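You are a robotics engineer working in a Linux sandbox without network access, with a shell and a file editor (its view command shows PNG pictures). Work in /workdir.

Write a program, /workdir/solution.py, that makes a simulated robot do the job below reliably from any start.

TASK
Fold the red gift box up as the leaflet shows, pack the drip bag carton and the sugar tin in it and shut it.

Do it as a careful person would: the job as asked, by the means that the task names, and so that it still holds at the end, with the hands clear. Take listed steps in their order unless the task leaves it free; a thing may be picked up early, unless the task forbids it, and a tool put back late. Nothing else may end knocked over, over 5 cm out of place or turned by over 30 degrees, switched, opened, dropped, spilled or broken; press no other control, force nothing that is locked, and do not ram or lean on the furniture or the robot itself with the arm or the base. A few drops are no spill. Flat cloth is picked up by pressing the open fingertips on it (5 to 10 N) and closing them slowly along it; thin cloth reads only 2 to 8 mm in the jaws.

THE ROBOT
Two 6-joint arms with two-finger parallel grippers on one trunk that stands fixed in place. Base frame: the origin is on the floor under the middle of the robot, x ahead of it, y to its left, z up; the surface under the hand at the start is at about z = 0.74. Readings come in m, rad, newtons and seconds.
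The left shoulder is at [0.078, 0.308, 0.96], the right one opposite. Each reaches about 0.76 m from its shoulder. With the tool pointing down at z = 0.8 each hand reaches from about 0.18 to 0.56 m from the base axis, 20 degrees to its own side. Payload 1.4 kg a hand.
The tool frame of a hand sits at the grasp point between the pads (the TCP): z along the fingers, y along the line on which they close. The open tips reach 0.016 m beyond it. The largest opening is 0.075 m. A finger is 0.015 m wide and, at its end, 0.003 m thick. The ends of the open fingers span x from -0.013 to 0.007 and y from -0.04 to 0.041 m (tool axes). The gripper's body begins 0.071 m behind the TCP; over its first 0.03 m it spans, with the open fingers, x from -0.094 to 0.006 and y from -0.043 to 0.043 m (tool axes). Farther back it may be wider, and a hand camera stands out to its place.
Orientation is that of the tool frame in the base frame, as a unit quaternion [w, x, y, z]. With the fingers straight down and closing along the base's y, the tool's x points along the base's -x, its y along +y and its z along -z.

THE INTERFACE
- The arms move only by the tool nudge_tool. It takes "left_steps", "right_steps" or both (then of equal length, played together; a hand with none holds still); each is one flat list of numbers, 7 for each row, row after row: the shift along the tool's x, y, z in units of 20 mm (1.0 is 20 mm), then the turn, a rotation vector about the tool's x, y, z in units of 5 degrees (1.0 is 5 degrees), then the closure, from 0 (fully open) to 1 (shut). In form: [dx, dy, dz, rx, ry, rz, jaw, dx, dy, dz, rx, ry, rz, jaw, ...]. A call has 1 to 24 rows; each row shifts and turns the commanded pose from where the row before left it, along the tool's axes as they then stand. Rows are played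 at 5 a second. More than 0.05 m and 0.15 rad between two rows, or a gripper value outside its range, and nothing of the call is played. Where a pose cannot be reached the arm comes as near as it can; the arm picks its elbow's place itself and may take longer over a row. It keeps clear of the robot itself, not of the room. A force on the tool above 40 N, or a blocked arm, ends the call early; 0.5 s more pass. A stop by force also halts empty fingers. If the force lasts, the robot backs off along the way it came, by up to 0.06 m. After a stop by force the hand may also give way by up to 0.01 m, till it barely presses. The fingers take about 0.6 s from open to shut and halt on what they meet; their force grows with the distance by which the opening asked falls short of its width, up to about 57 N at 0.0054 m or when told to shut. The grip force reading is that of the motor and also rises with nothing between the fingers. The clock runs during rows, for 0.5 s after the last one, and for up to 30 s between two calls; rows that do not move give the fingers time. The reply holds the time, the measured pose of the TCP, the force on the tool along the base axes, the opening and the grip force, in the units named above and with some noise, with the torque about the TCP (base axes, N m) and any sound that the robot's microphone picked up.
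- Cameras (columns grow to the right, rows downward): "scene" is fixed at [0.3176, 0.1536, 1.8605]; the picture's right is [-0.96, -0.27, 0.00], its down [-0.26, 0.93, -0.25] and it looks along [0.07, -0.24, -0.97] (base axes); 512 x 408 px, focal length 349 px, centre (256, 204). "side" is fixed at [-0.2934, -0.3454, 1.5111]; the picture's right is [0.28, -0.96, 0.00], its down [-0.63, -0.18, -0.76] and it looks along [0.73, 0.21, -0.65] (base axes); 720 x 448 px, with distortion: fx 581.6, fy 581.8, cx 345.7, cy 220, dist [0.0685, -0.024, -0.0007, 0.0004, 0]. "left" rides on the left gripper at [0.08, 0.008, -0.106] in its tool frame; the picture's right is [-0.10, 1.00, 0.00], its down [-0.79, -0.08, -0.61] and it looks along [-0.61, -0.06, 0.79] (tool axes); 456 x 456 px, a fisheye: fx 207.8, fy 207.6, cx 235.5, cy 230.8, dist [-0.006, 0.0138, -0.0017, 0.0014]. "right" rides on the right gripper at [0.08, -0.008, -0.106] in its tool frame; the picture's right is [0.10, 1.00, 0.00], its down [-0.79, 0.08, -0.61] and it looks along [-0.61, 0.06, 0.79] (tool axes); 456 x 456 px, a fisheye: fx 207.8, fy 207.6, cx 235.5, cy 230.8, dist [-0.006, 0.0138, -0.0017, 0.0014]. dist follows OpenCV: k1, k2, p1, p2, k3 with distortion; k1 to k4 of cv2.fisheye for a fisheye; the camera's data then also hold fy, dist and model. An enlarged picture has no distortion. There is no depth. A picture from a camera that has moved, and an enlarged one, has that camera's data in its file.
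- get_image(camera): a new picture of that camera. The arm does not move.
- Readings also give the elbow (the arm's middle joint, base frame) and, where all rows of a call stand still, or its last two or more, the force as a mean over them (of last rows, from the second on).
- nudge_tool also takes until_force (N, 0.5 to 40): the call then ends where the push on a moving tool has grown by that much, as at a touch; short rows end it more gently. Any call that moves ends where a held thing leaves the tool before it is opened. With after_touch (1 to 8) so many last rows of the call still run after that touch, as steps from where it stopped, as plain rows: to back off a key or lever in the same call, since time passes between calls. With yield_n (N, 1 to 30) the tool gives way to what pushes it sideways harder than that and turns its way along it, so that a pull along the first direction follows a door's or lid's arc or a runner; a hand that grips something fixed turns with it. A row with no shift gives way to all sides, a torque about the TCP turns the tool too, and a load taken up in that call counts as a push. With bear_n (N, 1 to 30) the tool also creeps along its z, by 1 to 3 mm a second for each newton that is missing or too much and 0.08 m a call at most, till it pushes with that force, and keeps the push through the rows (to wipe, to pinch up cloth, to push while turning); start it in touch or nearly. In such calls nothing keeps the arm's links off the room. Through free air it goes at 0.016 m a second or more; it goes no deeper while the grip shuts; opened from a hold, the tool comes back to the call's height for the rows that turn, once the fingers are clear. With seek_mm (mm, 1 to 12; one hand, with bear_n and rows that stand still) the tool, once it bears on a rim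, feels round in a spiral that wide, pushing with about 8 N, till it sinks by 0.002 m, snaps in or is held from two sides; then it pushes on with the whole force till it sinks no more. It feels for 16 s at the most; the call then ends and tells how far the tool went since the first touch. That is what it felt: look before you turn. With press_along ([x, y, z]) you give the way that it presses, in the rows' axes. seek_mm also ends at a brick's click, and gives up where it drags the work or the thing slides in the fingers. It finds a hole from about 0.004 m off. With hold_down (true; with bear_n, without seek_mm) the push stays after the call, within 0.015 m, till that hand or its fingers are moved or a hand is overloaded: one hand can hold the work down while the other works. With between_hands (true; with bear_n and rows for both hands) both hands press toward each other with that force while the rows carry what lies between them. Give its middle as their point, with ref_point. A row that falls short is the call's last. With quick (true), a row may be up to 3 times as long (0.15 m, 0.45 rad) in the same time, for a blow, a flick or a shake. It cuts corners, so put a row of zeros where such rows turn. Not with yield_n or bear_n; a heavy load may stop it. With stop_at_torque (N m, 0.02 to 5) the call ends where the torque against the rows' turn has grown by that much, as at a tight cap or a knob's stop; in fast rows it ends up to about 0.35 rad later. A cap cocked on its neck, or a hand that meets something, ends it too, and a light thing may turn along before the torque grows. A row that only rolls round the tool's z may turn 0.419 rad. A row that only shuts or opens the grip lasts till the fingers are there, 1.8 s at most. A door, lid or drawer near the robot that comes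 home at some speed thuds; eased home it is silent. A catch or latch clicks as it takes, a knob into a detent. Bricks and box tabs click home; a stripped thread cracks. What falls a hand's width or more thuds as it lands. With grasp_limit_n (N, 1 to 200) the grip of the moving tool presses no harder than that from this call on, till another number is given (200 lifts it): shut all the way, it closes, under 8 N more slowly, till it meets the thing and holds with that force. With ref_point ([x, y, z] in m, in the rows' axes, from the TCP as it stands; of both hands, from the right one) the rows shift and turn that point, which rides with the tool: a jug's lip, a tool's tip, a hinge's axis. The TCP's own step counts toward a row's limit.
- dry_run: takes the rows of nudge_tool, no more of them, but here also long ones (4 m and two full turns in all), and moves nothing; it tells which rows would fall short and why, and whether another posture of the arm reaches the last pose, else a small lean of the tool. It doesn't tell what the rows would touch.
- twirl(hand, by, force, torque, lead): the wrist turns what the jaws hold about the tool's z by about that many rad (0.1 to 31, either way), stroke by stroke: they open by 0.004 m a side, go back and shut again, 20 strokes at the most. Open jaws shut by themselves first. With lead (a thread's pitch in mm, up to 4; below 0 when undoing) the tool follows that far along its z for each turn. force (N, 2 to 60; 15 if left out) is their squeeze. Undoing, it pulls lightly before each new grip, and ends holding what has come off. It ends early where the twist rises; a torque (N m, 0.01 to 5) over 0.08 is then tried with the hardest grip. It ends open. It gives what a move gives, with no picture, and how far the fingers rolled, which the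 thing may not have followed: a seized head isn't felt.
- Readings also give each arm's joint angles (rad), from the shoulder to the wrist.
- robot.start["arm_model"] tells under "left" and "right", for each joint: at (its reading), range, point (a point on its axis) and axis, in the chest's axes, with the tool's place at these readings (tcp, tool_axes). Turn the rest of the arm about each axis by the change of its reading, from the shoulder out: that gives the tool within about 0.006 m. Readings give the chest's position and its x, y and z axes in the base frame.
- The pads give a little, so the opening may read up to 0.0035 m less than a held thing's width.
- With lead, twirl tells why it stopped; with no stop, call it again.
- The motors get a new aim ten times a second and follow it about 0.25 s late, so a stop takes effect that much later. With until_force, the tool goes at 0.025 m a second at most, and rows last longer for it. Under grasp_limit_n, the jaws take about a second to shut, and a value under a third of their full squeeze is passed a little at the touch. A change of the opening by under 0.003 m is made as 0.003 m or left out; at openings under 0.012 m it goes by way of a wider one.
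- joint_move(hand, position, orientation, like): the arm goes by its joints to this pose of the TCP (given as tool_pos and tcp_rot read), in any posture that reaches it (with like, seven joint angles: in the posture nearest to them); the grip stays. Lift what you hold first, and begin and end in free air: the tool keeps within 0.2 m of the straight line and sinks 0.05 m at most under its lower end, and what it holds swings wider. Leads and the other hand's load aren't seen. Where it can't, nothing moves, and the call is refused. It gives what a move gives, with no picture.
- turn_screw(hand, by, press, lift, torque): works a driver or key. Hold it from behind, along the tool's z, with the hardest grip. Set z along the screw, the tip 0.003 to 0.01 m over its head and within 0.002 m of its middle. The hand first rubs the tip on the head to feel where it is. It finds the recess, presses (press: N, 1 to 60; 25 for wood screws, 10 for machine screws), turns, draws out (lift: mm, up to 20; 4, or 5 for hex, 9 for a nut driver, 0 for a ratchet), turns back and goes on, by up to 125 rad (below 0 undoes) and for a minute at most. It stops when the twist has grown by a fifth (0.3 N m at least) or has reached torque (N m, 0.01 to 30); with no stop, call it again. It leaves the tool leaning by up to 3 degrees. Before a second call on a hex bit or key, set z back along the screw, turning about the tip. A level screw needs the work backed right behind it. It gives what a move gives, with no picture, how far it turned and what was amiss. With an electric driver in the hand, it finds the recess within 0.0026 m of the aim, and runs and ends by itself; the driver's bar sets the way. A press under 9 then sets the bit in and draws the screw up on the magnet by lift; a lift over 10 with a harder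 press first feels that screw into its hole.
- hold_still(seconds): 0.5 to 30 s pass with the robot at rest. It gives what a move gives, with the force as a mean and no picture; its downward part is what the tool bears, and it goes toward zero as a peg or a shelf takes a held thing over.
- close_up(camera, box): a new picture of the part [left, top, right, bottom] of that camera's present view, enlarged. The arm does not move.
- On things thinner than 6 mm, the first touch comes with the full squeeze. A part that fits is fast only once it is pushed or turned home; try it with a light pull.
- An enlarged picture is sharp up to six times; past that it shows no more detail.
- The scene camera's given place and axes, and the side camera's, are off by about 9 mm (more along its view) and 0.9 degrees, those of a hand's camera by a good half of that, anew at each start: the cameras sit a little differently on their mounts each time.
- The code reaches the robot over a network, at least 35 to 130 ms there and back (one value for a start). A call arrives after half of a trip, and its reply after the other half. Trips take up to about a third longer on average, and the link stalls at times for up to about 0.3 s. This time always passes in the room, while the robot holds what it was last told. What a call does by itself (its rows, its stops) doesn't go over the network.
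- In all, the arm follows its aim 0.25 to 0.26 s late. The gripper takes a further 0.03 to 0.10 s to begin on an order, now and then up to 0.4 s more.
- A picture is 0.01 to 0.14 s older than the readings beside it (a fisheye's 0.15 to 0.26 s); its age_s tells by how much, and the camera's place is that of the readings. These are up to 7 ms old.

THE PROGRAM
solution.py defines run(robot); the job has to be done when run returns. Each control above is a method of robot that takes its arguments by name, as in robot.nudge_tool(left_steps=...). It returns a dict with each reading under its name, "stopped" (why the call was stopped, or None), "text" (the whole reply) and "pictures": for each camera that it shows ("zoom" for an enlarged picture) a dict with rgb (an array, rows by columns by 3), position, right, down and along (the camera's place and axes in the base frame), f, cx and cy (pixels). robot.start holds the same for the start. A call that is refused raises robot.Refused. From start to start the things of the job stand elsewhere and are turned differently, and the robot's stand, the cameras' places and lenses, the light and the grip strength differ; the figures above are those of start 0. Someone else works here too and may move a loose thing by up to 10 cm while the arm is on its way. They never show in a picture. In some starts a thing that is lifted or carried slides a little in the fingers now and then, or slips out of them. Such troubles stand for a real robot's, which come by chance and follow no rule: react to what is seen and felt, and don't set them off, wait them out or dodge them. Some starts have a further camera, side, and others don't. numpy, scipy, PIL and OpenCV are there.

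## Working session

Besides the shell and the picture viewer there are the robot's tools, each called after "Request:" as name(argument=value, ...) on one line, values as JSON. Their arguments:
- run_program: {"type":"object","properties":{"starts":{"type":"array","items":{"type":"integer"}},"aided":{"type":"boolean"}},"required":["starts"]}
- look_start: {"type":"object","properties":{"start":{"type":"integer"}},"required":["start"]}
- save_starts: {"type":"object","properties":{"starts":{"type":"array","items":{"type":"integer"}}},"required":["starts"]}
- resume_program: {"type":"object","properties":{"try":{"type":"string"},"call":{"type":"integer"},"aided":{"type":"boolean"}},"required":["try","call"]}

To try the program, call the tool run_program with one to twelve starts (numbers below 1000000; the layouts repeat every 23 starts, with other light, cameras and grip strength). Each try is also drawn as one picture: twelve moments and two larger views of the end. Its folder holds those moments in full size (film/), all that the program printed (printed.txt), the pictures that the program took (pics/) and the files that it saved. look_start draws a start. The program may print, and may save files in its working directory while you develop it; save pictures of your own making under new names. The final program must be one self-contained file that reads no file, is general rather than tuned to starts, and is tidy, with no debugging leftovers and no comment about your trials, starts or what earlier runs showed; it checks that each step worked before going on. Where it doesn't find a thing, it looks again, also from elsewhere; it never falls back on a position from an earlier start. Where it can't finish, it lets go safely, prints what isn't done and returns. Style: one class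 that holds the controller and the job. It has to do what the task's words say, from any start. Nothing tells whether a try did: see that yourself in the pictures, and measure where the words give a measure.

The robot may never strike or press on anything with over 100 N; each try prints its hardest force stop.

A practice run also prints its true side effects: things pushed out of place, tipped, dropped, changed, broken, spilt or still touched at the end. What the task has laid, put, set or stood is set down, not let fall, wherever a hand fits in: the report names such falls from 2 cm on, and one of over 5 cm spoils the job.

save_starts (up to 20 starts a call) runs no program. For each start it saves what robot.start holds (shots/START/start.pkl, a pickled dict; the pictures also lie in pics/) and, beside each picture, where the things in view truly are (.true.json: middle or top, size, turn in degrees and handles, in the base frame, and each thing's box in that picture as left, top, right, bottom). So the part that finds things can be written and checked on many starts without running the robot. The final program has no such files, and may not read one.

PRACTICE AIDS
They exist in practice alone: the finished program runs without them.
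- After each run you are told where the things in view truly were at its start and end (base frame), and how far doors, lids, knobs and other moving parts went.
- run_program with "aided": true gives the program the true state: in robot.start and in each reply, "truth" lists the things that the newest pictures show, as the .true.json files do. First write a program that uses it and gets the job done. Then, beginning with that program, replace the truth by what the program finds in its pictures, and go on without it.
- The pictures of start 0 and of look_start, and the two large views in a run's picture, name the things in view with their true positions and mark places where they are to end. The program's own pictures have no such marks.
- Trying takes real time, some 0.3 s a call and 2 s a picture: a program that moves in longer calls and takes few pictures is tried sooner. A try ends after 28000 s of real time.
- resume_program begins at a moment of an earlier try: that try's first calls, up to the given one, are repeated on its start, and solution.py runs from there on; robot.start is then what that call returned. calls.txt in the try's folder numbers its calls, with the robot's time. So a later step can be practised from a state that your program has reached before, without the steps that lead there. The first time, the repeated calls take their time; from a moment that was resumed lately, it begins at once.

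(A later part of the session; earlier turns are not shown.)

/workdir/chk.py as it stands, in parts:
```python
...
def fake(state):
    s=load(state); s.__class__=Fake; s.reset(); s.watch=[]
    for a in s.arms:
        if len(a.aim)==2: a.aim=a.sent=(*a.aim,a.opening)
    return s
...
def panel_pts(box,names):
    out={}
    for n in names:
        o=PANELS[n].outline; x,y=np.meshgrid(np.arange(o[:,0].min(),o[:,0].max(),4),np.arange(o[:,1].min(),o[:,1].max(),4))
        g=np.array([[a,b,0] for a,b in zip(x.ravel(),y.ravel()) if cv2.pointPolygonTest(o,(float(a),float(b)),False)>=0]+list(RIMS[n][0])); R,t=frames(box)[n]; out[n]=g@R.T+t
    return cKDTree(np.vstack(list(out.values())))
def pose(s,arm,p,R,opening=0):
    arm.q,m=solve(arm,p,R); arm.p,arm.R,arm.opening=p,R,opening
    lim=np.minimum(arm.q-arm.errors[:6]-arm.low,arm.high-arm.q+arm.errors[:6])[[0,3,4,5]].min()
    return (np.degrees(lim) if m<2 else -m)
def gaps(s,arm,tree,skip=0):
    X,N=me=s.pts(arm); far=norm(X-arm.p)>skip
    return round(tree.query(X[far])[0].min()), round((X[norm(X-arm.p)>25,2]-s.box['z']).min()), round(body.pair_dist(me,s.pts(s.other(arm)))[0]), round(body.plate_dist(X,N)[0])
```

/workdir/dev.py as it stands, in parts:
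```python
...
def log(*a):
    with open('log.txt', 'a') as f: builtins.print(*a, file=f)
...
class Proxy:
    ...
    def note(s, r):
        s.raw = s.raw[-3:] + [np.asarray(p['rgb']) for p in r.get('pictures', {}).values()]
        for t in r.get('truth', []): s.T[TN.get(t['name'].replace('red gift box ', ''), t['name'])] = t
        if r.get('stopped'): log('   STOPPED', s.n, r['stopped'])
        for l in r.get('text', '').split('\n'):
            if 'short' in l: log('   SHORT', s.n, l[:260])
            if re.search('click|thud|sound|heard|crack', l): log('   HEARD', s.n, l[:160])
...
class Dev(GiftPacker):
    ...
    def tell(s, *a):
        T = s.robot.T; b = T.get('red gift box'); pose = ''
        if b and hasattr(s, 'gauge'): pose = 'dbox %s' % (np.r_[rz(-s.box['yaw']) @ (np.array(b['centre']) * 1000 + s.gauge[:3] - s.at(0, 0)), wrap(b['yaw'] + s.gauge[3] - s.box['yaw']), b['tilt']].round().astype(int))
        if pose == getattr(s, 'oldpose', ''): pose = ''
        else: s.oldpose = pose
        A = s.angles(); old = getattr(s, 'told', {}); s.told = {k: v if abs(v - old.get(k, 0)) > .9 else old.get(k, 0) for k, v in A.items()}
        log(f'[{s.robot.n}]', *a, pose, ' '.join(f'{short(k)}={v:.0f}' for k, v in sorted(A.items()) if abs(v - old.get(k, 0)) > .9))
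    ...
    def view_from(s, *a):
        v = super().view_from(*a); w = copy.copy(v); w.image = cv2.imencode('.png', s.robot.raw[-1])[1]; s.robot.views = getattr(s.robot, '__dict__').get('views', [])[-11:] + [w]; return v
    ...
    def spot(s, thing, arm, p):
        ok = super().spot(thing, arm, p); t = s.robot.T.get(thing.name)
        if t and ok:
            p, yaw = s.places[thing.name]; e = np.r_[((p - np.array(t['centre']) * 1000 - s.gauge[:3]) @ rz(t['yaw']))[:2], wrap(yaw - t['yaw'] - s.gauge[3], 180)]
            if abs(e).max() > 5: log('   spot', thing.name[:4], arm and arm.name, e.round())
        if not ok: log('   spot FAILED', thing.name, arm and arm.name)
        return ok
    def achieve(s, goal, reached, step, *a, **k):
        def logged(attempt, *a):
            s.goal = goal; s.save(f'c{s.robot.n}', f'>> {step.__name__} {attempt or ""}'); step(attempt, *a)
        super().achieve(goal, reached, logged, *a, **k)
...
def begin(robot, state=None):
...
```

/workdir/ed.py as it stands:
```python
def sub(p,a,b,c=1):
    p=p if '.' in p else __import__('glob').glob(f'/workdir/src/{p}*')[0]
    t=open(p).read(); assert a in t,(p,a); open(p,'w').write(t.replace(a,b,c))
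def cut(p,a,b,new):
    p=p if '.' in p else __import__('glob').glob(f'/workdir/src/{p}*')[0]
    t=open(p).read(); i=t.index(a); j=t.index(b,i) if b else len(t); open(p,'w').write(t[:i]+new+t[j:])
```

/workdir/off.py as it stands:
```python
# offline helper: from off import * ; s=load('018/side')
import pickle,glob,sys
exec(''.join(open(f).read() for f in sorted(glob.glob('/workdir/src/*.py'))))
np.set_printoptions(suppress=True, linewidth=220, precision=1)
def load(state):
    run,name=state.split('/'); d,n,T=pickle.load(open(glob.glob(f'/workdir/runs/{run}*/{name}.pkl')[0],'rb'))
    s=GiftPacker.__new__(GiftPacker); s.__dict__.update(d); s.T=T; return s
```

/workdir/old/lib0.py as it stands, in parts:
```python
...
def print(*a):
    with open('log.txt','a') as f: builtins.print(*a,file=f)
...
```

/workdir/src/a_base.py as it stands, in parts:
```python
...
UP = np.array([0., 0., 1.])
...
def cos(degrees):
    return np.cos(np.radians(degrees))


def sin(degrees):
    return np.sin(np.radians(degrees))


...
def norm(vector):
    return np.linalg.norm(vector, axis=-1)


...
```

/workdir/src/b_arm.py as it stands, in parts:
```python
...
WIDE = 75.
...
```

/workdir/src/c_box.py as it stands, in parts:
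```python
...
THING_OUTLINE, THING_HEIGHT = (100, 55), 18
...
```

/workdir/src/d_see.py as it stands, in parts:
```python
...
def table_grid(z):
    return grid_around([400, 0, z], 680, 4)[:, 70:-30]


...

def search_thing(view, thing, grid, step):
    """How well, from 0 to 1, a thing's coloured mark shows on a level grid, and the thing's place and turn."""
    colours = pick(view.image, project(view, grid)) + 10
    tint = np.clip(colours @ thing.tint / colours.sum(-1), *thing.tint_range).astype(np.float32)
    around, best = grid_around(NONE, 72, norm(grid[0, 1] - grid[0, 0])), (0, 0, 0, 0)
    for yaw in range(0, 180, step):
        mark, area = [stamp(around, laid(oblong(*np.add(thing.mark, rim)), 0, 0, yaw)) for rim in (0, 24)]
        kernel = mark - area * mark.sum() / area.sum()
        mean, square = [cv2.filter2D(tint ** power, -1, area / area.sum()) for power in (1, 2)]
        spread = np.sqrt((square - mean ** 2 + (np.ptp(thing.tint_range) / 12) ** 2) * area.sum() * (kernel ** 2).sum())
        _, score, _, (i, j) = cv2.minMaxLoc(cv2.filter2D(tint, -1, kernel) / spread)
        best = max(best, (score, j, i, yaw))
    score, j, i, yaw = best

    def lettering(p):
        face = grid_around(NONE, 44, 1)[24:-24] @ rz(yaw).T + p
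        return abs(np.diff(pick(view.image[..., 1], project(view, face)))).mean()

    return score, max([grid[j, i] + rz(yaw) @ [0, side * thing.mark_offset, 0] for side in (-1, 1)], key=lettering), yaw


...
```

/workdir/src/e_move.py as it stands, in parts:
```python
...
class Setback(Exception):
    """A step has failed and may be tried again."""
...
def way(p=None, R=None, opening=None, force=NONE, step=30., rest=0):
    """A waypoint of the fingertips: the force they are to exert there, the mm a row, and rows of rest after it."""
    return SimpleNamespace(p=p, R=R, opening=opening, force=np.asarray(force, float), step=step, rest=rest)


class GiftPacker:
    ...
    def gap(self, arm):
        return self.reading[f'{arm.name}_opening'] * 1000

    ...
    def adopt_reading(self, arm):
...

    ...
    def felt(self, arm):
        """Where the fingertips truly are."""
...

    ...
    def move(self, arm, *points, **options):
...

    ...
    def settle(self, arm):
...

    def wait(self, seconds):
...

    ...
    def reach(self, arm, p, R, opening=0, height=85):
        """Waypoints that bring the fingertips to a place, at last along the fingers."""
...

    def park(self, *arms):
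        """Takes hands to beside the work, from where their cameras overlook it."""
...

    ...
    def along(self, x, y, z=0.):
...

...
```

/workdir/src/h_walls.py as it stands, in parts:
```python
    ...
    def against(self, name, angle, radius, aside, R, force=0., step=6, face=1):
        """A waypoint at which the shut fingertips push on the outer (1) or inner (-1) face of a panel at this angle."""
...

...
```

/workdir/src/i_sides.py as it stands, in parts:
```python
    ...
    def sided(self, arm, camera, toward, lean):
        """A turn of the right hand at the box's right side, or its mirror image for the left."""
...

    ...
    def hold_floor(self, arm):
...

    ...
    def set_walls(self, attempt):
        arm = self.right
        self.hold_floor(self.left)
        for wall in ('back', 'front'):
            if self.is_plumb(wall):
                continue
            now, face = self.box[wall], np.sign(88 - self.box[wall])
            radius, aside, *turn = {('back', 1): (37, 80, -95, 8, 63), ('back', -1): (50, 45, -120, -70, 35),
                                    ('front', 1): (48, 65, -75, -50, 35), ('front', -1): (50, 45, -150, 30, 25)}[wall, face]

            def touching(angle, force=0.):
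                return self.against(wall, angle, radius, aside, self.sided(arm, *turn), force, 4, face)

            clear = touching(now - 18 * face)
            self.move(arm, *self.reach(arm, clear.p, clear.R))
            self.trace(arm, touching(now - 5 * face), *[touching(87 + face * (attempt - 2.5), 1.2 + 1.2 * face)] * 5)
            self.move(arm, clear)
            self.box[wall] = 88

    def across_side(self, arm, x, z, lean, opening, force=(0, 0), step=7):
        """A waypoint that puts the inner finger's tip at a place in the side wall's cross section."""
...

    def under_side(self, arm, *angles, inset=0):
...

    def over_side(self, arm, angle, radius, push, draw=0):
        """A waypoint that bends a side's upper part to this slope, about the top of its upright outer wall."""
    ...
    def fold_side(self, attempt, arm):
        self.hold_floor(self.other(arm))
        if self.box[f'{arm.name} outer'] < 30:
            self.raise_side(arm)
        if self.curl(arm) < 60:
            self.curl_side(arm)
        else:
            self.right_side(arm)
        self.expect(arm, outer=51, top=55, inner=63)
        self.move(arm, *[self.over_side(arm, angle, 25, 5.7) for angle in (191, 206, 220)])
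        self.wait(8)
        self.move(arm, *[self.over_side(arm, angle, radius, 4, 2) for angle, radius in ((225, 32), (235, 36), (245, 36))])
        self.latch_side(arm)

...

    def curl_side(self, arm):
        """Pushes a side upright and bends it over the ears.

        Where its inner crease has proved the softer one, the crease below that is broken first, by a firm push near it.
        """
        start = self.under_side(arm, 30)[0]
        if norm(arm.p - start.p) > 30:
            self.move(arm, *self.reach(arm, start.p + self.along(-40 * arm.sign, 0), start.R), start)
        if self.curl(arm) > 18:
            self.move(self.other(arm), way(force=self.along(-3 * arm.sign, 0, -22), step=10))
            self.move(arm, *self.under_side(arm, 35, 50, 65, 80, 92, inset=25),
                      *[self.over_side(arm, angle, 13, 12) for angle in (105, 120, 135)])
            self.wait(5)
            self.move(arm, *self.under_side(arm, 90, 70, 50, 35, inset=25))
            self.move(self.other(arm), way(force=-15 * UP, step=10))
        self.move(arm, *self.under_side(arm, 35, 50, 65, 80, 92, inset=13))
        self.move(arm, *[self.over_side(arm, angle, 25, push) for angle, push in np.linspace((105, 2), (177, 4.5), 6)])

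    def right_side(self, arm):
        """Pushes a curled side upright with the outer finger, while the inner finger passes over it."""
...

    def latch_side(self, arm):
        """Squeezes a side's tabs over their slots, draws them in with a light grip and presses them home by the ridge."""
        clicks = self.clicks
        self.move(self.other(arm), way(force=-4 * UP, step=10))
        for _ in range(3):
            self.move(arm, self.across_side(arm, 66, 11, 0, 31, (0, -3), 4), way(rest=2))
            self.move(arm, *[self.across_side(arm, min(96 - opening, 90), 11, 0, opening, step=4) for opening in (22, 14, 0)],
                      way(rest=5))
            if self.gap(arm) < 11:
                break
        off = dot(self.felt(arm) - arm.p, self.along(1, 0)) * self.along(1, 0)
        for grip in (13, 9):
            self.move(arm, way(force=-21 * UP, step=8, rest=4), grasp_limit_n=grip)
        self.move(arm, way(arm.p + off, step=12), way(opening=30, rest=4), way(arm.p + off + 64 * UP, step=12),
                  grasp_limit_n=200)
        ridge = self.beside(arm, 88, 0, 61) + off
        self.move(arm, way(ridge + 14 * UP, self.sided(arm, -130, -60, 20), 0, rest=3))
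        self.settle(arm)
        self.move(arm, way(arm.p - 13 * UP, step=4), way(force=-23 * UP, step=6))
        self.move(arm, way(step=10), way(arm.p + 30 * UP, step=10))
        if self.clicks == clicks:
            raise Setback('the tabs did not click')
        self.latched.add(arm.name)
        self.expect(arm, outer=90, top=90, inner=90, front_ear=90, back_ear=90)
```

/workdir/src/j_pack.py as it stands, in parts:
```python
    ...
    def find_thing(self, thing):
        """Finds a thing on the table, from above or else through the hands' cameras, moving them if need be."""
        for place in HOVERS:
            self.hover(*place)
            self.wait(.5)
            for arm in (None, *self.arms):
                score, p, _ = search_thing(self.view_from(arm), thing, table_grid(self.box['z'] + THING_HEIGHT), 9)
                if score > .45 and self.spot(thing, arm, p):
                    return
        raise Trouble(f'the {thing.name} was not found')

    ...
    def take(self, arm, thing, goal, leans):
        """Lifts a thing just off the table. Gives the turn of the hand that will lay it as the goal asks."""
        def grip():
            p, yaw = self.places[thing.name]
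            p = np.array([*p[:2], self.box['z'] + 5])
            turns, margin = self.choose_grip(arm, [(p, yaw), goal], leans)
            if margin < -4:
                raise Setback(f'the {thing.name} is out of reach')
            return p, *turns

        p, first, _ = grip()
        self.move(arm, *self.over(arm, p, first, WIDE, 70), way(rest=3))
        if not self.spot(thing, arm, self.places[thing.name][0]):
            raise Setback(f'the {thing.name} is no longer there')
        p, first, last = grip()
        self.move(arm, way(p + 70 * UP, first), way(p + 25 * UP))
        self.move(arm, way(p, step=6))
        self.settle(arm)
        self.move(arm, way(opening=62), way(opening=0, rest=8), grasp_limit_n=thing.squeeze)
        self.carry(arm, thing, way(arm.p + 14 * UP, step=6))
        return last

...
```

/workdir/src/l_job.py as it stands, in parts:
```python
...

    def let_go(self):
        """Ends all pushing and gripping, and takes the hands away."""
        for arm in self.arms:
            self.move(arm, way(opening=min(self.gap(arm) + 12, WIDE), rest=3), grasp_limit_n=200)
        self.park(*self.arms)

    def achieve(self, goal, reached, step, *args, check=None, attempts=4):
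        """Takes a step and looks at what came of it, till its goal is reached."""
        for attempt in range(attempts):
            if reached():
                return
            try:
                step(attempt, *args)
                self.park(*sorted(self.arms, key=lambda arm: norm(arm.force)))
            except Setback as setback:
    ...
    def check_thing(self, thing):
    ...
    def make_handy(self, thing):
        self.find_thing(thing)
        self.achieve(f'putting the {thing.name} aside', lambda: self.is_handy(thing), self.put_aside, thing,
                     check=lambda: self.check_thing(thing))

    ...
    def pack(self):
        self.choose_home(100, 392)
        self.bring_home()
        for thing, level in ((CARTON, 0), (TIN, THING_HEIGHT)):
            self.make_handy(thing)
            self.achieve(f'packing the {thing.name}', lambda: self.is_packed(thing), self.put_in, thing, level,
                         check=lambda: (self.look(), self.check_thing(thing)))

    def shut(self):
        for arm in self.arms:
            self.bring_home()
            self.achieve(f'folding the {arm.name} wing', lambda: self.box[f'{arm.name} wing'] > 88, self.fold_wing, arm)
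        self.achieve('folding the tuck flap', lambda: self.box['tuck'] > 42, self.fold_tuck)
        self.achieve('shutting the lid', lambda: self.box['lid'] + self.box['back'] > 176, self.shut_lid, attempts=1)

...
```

View /workdir/m0.png

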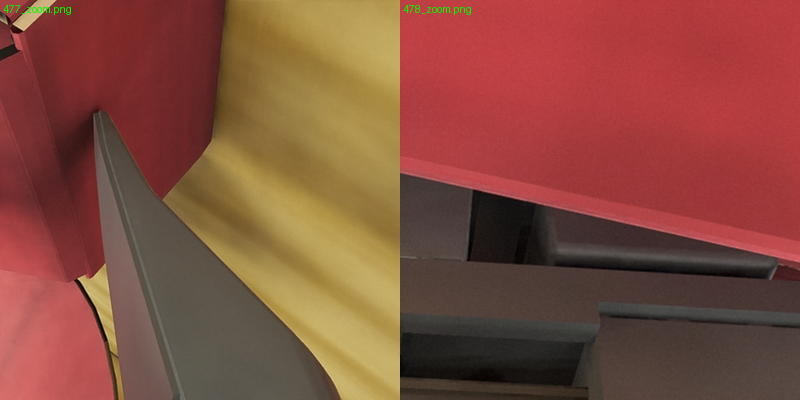

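```bash
cd /workdir; python - <<'E'
from ed import *
cut('i_','    def curl_side','    def latch_side','''    def curl_side(self, arm):
        """Pushes a half raised side upright and bends it over the ears."""
        start = self.under_side(arm, 30)[0]
        if norm(arm.p - start.p) > 30:
            self.move(arm, *self.reach(arm, start.p + self.along(-40 * arm.sign, 0), start.R), start)
        self.move(arm, *self.under_side(arm, 35, 50, 65, 80, 92, inset=13))
        self.move(arm, *[self.over_side(arm, angle, 25, push) for angle, push in np.linspace((105, 2), (177, 4.5), 6)])

    def iron_side(self, arm):
        """Pushes a curled side upright with the outer finger, and presses its ridge flat with the inner finger's pad."""
        points = [self.across_side(arm, 96 + 48 * cos(angle) - 60 * cos(38), 48 * sin(angle) + 60 * sin(38), 38, 60)
                  for angle in (32, 45, 60, 75, 90)]
        self.move(arm, *self.reach(arm, points[0].p, points[0].R, 60), *points)
        self.move(arm, *[self.across_side(arm, 73, z, 58, 44, force, 5)
                         for z, force in ((80, (-2, 0)), (54, (-3, -2)), (52, (-6, -22)))])
        self.wait(8)

''')
sub('i_','self.right_side(arm)','self.iron_side(arm)')
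E
./mk - <<'E'
def main(robot):
    s=begin(robot,'071_start53/c407'); a=s.left; old=s.iron_side
    def iron(a): s.verbose=True; old(a); s.verbose=False
    s.iron_side=iron
    s.achieve('f',lambda:'left' in s.latched,s.fold_side,a,attempts=2); s.tell('end')
E
```

```text
(no output)
```

Request:
resume_program(try="071_start53", call=407, aided=true)

```text
start 53: the program ran to its end; ended at 1034 s after 0 calls; force stops 0; side effects: none; picture: runs/075_start53/film.png
truly, at the start (base frame, m): red gift box middle [0.482, -0.034, 0.74], turned -168.0 degrees; drip bag carton middle [0.461, 0.22, 0.748], turned -179.0 degrees; red gift box inside top [0.483, -0.038, 0.742], turned -168.0 degrees; sugar tin middle [0.384, -0.451, 0.748], turned -155.0 degrees; red gift box right lid wing middle [0.415, -0.218, 0.74], turned to 0.0 degrees (shut 90.0, open 0.0); red gift box right back ear middle [0.388, -0.138, 0.74], turned to 0.0 degrees (shut 90.0, open 0.0); red gift box right front ear middle [0.354, 0.023, 0.74], turned to -0.0 degrees (shut 90.0, open 0.0); red gift box right inner wall middle [0.298, -0.073, 0.74], turned to 0.0 degrees (shut 90.0, open 0.0); red gift box right wall top middle [0.329, -0.066, 0.74], turned to 0.0 degrees (shut 90.0, open 0.0); red gift box right outer wall middle [0.361, -0.06, 0.74], turned to -0.0 degrees (shut 90.0, open 0.0); red gift box lid middle [0.516, -0.196, 0.74], turned to -0.0 degrees (shut 90.0, open 0.0); red gift box back wall middle [0.499, -0.116, 0.74], turned to -0.0 degrees (shut 90.0, open 0.0); red gift box front wall middle [0.464, 0.047, 0.74], turned to 0.0 degrees (shut 90.0, open 0.0); red gift box tuck flap middle [0.532, -0.272, 0.74], turned to -0.0 degrees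 (shut 90.0, open 0.0); red gift box left lid wing middle [0.618, -0.175, 0.74], turned to 0.0 degrees (shut 90.0, open 0.0); red gift box left back ear middle [0.61, -0.091, 0.74], turned to 0.0 degrees (shut 90.0, open 0.0)
truly, at the end (base frame, m): red gift box middle [0.416, -0.004, 0.74], turned -90.0 degrees; drip bag carton middle [0.459, 0.359, 0.748], turned -179.0 degrees; red gift box inside top [0.42, -0.004, 0.742], turned -90.0 degrees; sugar tin middle [0.384, -0.451, 0.748], turned -155.0 degrees; red gift box left inner wall middle [0.415, 0.181, 0.755], turned to 22.6 degrees (shut 90.0, open 0.0); red gift box left wall top middle [0.415, 0.152, 0.741], turned to 5.3 degrees (shut 90.0, open 0.0); red gift box right lid wing middle [0.504, -0.107, 0.842], turned to 0.1 degrees (shut 90.0, open 0.0); red gift box right wall top middle [0.416, -0.094, 0.799], turned to 93.7 degrees (shut 90.0, open 0.0); red gift box left lid wing middle [0.503, 0.1, 0.842], turned to 0.0 degrees (shut 90.0, open 0.0); red gift box right front ear middle [0.385, -0.094, 0.769], turned to 89.5 degrees (shut 90.0, open 0.0); red gift box right outer wall middle [0.416, -0.097, 0.77], turned to 89.5 degrees (shut 90.0, open 0.0); red gift box left outer wall middle [0.415, 0.119, 0.741], turned to 0.3 degrees (shut 90.0, open 0.0); red gift box left front ear middle [0.384, 0.087, 0.769], turned to 87.1 degrees (shut 90.0, open 0.0); red gift box right inner wall middle [0.416, -0.09, 0.77], turned to 85.6 degrees (shut 90.0, open 0.0); red gift box left back ear middle [0.447, 0.082, 0.769], turned to 100.5 degrees (shut 90.0, open 0.0); leaflet middle [0.772, -0.451, 0.872], turned -93.0 degrees
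truly, parts that move: red gift box right lid wing turns from 90 (shut) to 0 (open) degrees: 0 at the start, 0 to 0.1 on the way, 0.1 at the end; red gift box right back ear turns from 90 (shut) to 0 (open) degrees: 0 at the start, 0 to 0 on the way, 0 at the end; red gift box right front ear turns from 90 (shut) to 0 (open) degrees: -0 at the start, -0 to 89.5 on the way, 89.5 at the end; red gift box right inner wall turns from 90 (shut) to 0 (open) degrees: 0 at the start, 0 to 85.6 on the way, 85.6 at the end; red gift box right wall top turns from 90 (shut) to 0 (open) degrees: 0 at the start, 0 to 93.7 on the way, 93.7 at the end; red gift box right outer wall turns from 90 (shut) to 0 (open) degrees: -0 at the start, -0 to 89.5 on the way, 89.5 at the end; red gift box lid turns from 90 (shut) to 0 (open) degrees: -0 at the start, -0 to -0 on the way, -0 at the end; red gift box back wall turns from 90 (shut) to 0 (open) degrees: -0 at the start, -0 to -0 on the way, -0 at the end
```

```bash
cd /workdir && ./L
```

```text
Traceback (most recent call last):
 File "solution.py", line 1762, in run
 File "solution.py", line 1771, in main
 File "solution.py", line 1722, in achieve
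 File "solution.py", line 1562, in achieve
 File "solution.py", line 1721, in logged
 File "solution.py", line 1749, in save
AttributeError: Can't get local object 'main.<locals>.iron'
```

```bash
cd /workdir && cat >> dev.py <<'E'
def watch(*names, split=False):
    for n in names:
        def f(s, *a, _o=getattr(Dev, n), **k):
            s.verbose, s.split = True, split
            try: return _o(s, *a, **k)
            finally: s.verbose = s.split = False
        f.__name__ = n; setattr(Dev, n, f)
E
./mk - <<'E'
def main(robot):
    s=begin(robot,'071_start53/c407'); a=s.left; watch('iron_side',split=5)
    s.achieve('f',lambda:'left' in s.latched,s.fold_side,a,attempts=2); s.tell('end')
E
```

```text
(no output)
```

Request:
resume_program(try="071_start53", call=407, aided=true)

```text
start 53: the program ran to its end; ended at 1225 s after 63 calls; force stops 0; side effects: none; picture: runs/076_start53/film.png
truly, at the start (base frame, m): red gift box middle [0.482, -0.034, 0.74], turned -168.0 degrees; drip bag carton middle [0.461, 0.22, 0.748], turned -179.0 degrees; red gift box inside top [0.483, -0.038, 0.742], turned -168.0 degrees; sugar tin middle [0.384, -0.451, 0.748], turned -155.0 degrees; red gift box right lid wing middle [0.415, -0.218, 0.74], turned to 0.0 degrees (shut 90.0, open 0.0); red gift box right back ear middle [0.388, -0.138, 0.74], turned to 0.0 degrees (shut 90.0, open 0.0); red gift box right front ear middle [0.354, 0.023, 0.74], turned to -0.0 degrees (shut 90.0, open 0.0); red gift box right inner wall middle [0.298, -0.073, 0.74], turned to 0.0 degrees (shut 90.0, open 0.0); red gift box right wall top middle [0.329, -0.066, 0.74], turned to 0.0 degrees (shut 90.0, open 0.0); red gift box right outer wall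 middle [0.361, -0.06, 0.74], turned to -0.0 degrees (shut 90.0, open 0.0); red gift box lid middle [0.516, -0.196, 0.74], turned to -0.0 degrees (shut 90.0, open 0.0); red gift box back wall middle [0.499, -0.116, 0.74], turned to -0.0 degrees (shut 90.0, open 0.0); red gift box front wall middle [0.464, 0.047, 0.74], turned to 0.0 degrees (shut 90.0, open 0.0); red gift box tuck flap middle [0.532, -0.272, 0.74], turned to -0.0 degrees (shut 90.0, open 0.0); red gift box left lid wing middle [0.618, -0.175, 0.74], turned to 0.0 degrees (shut 90.0, open 0.0); red gift box left back ear middle [0.61, -0.091, 0.74], turned to 0.0 degrees (shut 90.0, open 0.0)
truly, at the end (base frame, m): red gift box middle [0.417, -0.006, 0.74], turned -91.0 degrees; drip bag carton middle [0.459, 0.359, 0.748], turned -179.0 degrees; red gift box inside top [0.421, -0.006, 0.742], turned -91.0 degrees; sugar tin middle [0.384, -0.451, 0.748], turned -155.0 degrees; red gift box right lid wing middle [0.501, -0.111, 0.843], turned to 0.0 degrees (shut 90.0, open 0.0); red gift box right wall top middle [0.416, -0.096, 0.799], turned to 93.6 degrees (shut 90.0, open 0.0); red gift box left lid wing middle [0.504, 0.096, 0.843], turned to 0.0 degrees (shut 90.0, open 0.0); red gift box left wall top middle [0.419, 0.084, 0.799], turned to 92.8 degrees (shut 90.0, open 0.0); red gift box right outer wall middle [0.416, -0.099, 0.77], turned to 89.5 degrees (shut 90.0, open 0.0); red gift box right inner wall middle [0.416, -0.092, 0.77], turned to 85.7 degrees (shut 90.0, open 0.0); red gift box left front ear middle [0.388, 0.085, 0.769], turned to 89.5 degrees (shut 90.0, open 0.0); red gift box left outer wall middle [0.419, 0.088, 0.77], turned to 89.5 degrees (shut 90.0, open 0.0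); red gift box left inner wall middle [0.419, 0.081, 0.77], turned to 86.5 degrees (shut 90.0, open 0.0); red gift box left back ear middle [0.449, 0.084, 0.769], turned to 89.9 degrees (shut 90.0, open 0.0); leaflet middle [0.772, -0.451, 0.872], turned -93.0 degrees
truly, parts that move: red gift box right lid wing turns from 90 (shut) to 0 (open) degrees: 0 at the start, 0 to 0.1 on the way, 0 at the end; red gift box right back ear turns from 90 (shut) to 0 (open) degrees: 0 at the start, 0 to 89.5 on the way, 89.5 at the end; red gift box right front ear turns from 90 (shut) to 0 (open) degrees: -0 at the start, -0 to 89.5 on the way, 89.5 at the end; red gift box right inner wall turns from 90 (shut) to 0 (open) degrees: 0 at the start, 0 to 85.7 on the way, 85.7 at the end; red gift box right wall top turns from 90 (shut) to 0 (open) degrees: 0 at the start, 0 to 93.7 on the way, 93.6 at the end; red gift box right outer wall turns from 90 (shut) to 0 (open) degrees: -0 at the start, -0 to 89.5 on the way, 89.5 at the end; red gift box lid turns from 90 (shut) to 0 (open) degrees: -0 at the start, -34.6 to -0 on the way, -34.5 at the end; red gift box back wall turns from 90 (shut) to 0 (open) degrees: -0 at the start, -0 to 89.3 on the way, 89.3 at the end
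f: the tabs did not click
```

```bash
cd /workdir && ./L
```

```text
[407] LI=23 LT=5
>> fold_side 
[416] dwell LBE=89 LFE=89 LI=122 LO=87 LT=21
 LOOK LBE=101/90
[439] LBE=90 LFE=87 LI=80 LO=52 LT=34
>> fold_side 1
[443] l [-72 -8 66] e[-4 0 -2] F[2 1 -1] o60 LFE=89 LO=84
[444] l [-85 -8 61] e[-1 -2 -1] F[3 0 -1] o44 LFE=90 LO=90
[445] l [-85 -8 35] e[0 -1 2] F[5 2 -4] o44 LI=86 LT=36
[446] l [-85 -8 33] e[1 -1 -4] F[5 -1 -20] o46 LBE=89 LI=75 LO=88 LT=82
[447] dwell LI=69 LT=84
[449] dwell LI=96 LT=63
 HEARD 461 heard: click, click
[470] end back=89 front=89 LI=86 LO=90 LT=93
```

```bash
cd /workdir; cat > t4.py <<'E'
from chk import *
import itertools
s=fake('071_start53/c407'); a,o=s.right,s.left; out={}
for k in ('outer','top','inner'): s.box['right '+k]=s.box['left '+k]=0
for x in (385,440):
  s.box.update(x=x,y=0,yaw=-90,front=88); s.hold_floor(o); tree=panel_pts(s.box,['front','right front ear'])
  for t in itertools.product((-75,-40,-10,20),(-70,-45,-20),(15,25,35,50)):
    for ang in (60,90):
        w=s.against('front',ang,48,65,s.sided(a,*t))
        for back in (0,80)[:1+(ang==60)]:
            m=pose(s,a,w.p-back*w.R[:,2],w.R); g=gaps(s,a,tree,12); out[t]=np.minimum(out.get(t,999),(m,*g))
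for t,v in sorted(out.items(),key=lambda kv:-min(kv[1][0]*2,kv[1][1]*12,kv[1][3],kv[1][4]))[:6]: print(t,v)
E
python t4.py
```

```text
(20, -45, 25) [48.1  2.  56.  38.  28. ]
(20, -70, 25) [51.1  3.  52.  33.  21. ]
(20, -45, 35) [48.2  3.  54.  55.  17. ]
(-40, -45, 25) [66.9  1.  58.  19.  24. ]
(-40, -20, 35) [65.8  1.  54.  44.  26. ]
(-40, -20, 50) [51.5  1.  33.  67.  13. ]
```

```bash
cd /workdir && python - <<'E'
from ed import *
sub('i_',"(48, 65, -75, -50, 35)","(48, 65, 10, -45, 27)")
sub('j_','''        self.move(arm, way(p + 70 * UP, first), way(p + 25 * UP))
        self.move(arm, way(p, step=6))
        self.settle(arm)
''','''        self.move(arm, way(p + 70 * UP, first))
        for height, step in ((25, 30), (0, 6)):
            self.move(arm, way(p + height * UP, step=step, rest=1))
            if not self.spot(thing, arm, p + 13 * UP) or (abs((self.places[thing.name][0] - p)[:2] @ first[:2, :2]) > [15, 8]).any():
                raise Setback(f'the {thing.name} has moved')
        if self.felt(arm)[2] > p[2] + 8:
            raise Setback(f'a finger has landed on the {thing.name}')
        self.settle(arm)
''')
sub('j_','''                score, p, _ = search_thing(self.view_from(arm), thing, table_grid(self.box['z'] + THING_HEIGHT), 9)
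''','''                score, p, _ = search_thing(self.view_from(arm), thing, table_grid(self.box['z'] + THING_HEIGHT), 9,
                                           self.table > 8)
''')
sub('d_','def search_thing(view, thing, grid, step):','def search_thing(view, thing, grid, step, where=True):')
sub('d_','cv2.minMaxLoc(cv2.filter2D(tint, -1, kernel) / spread)','cv2.minMaxLoc(cv2.filter2D(tint, -1, kernel) / spread * where)')
cut('l_','    def let_go','    def achieve','''    def let_go(self):
        """Ends all pushing and gripping, and takes the hands away."""
        for _ in range(3):
            try:
                for arm in self.arms:
                    self.move(arm, way(opening=min(self.gap(arm) + 12, WIDE), rest=3), grasp_limit_n=200)
                self.park(*self.arms)
                break
            except Setback as setback:
                print(f'letting go: {setback}')
        for arm in self.arms:
            self.adopt_reading(arm)

''')
sub('l_',"check=lambda: self.check_thing(thing))","check=lambda: self.check_thing(thing), attempts=6)")
sub('l_',"self.check_thing(thing)))\n\n    def shut","self.check_thing(thing)), attempts=6)\n\n    def shut")
sub('l_',"self.box['back'] > 176, self.shut_lid, attempts=1)","self.box['back'] > 176, self.shut_lid, attempts=1)")
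sub('dev.py',"if 'short' in l: log('   SHORT', s.n, l[:260])","if 'short' in l: log('   SHORT', s.n, l[:5], l[l.find('('):][:90])")
E
./mk - < main.tmp; python t.py | cut -c1-150
```

```text
==== 400 1
raise_front | r table 7 f1-1[-20, -75, 34]
push_back_over | l hands 21 f0-1/f0+1[0, 7, 24]
turn_box | l plate 16 cam[-65, -55, 83]
set_walls | r hits right wing -1 f0+1[128, 76, 86]
set_walls | r hits lid -15 f0+1[45, 48, 50]
==== 425 -1
raise_front | l table 7 f1+1[20, -75, 34]
push_back_over | r hands 21 f0+1/f0-1[0, 7, 24]
turn_box | r plate 21 cam[65, -55, 83]
set_walls | r hits right wing 0 f0+1[126, 67, 88]
set_walls | r hits lid -15 f0+1[45, 48, 50]
fold_wing | r IK -2 [110, 129, 206] q[0.1, 1.1, 0.4, 1.4, 0.6, -0.5]
shut_lid | l IK -28 [-58, 86, 126] q[0.2, 1.3, 0.4, 1.5, 0.6, -0.3]
```

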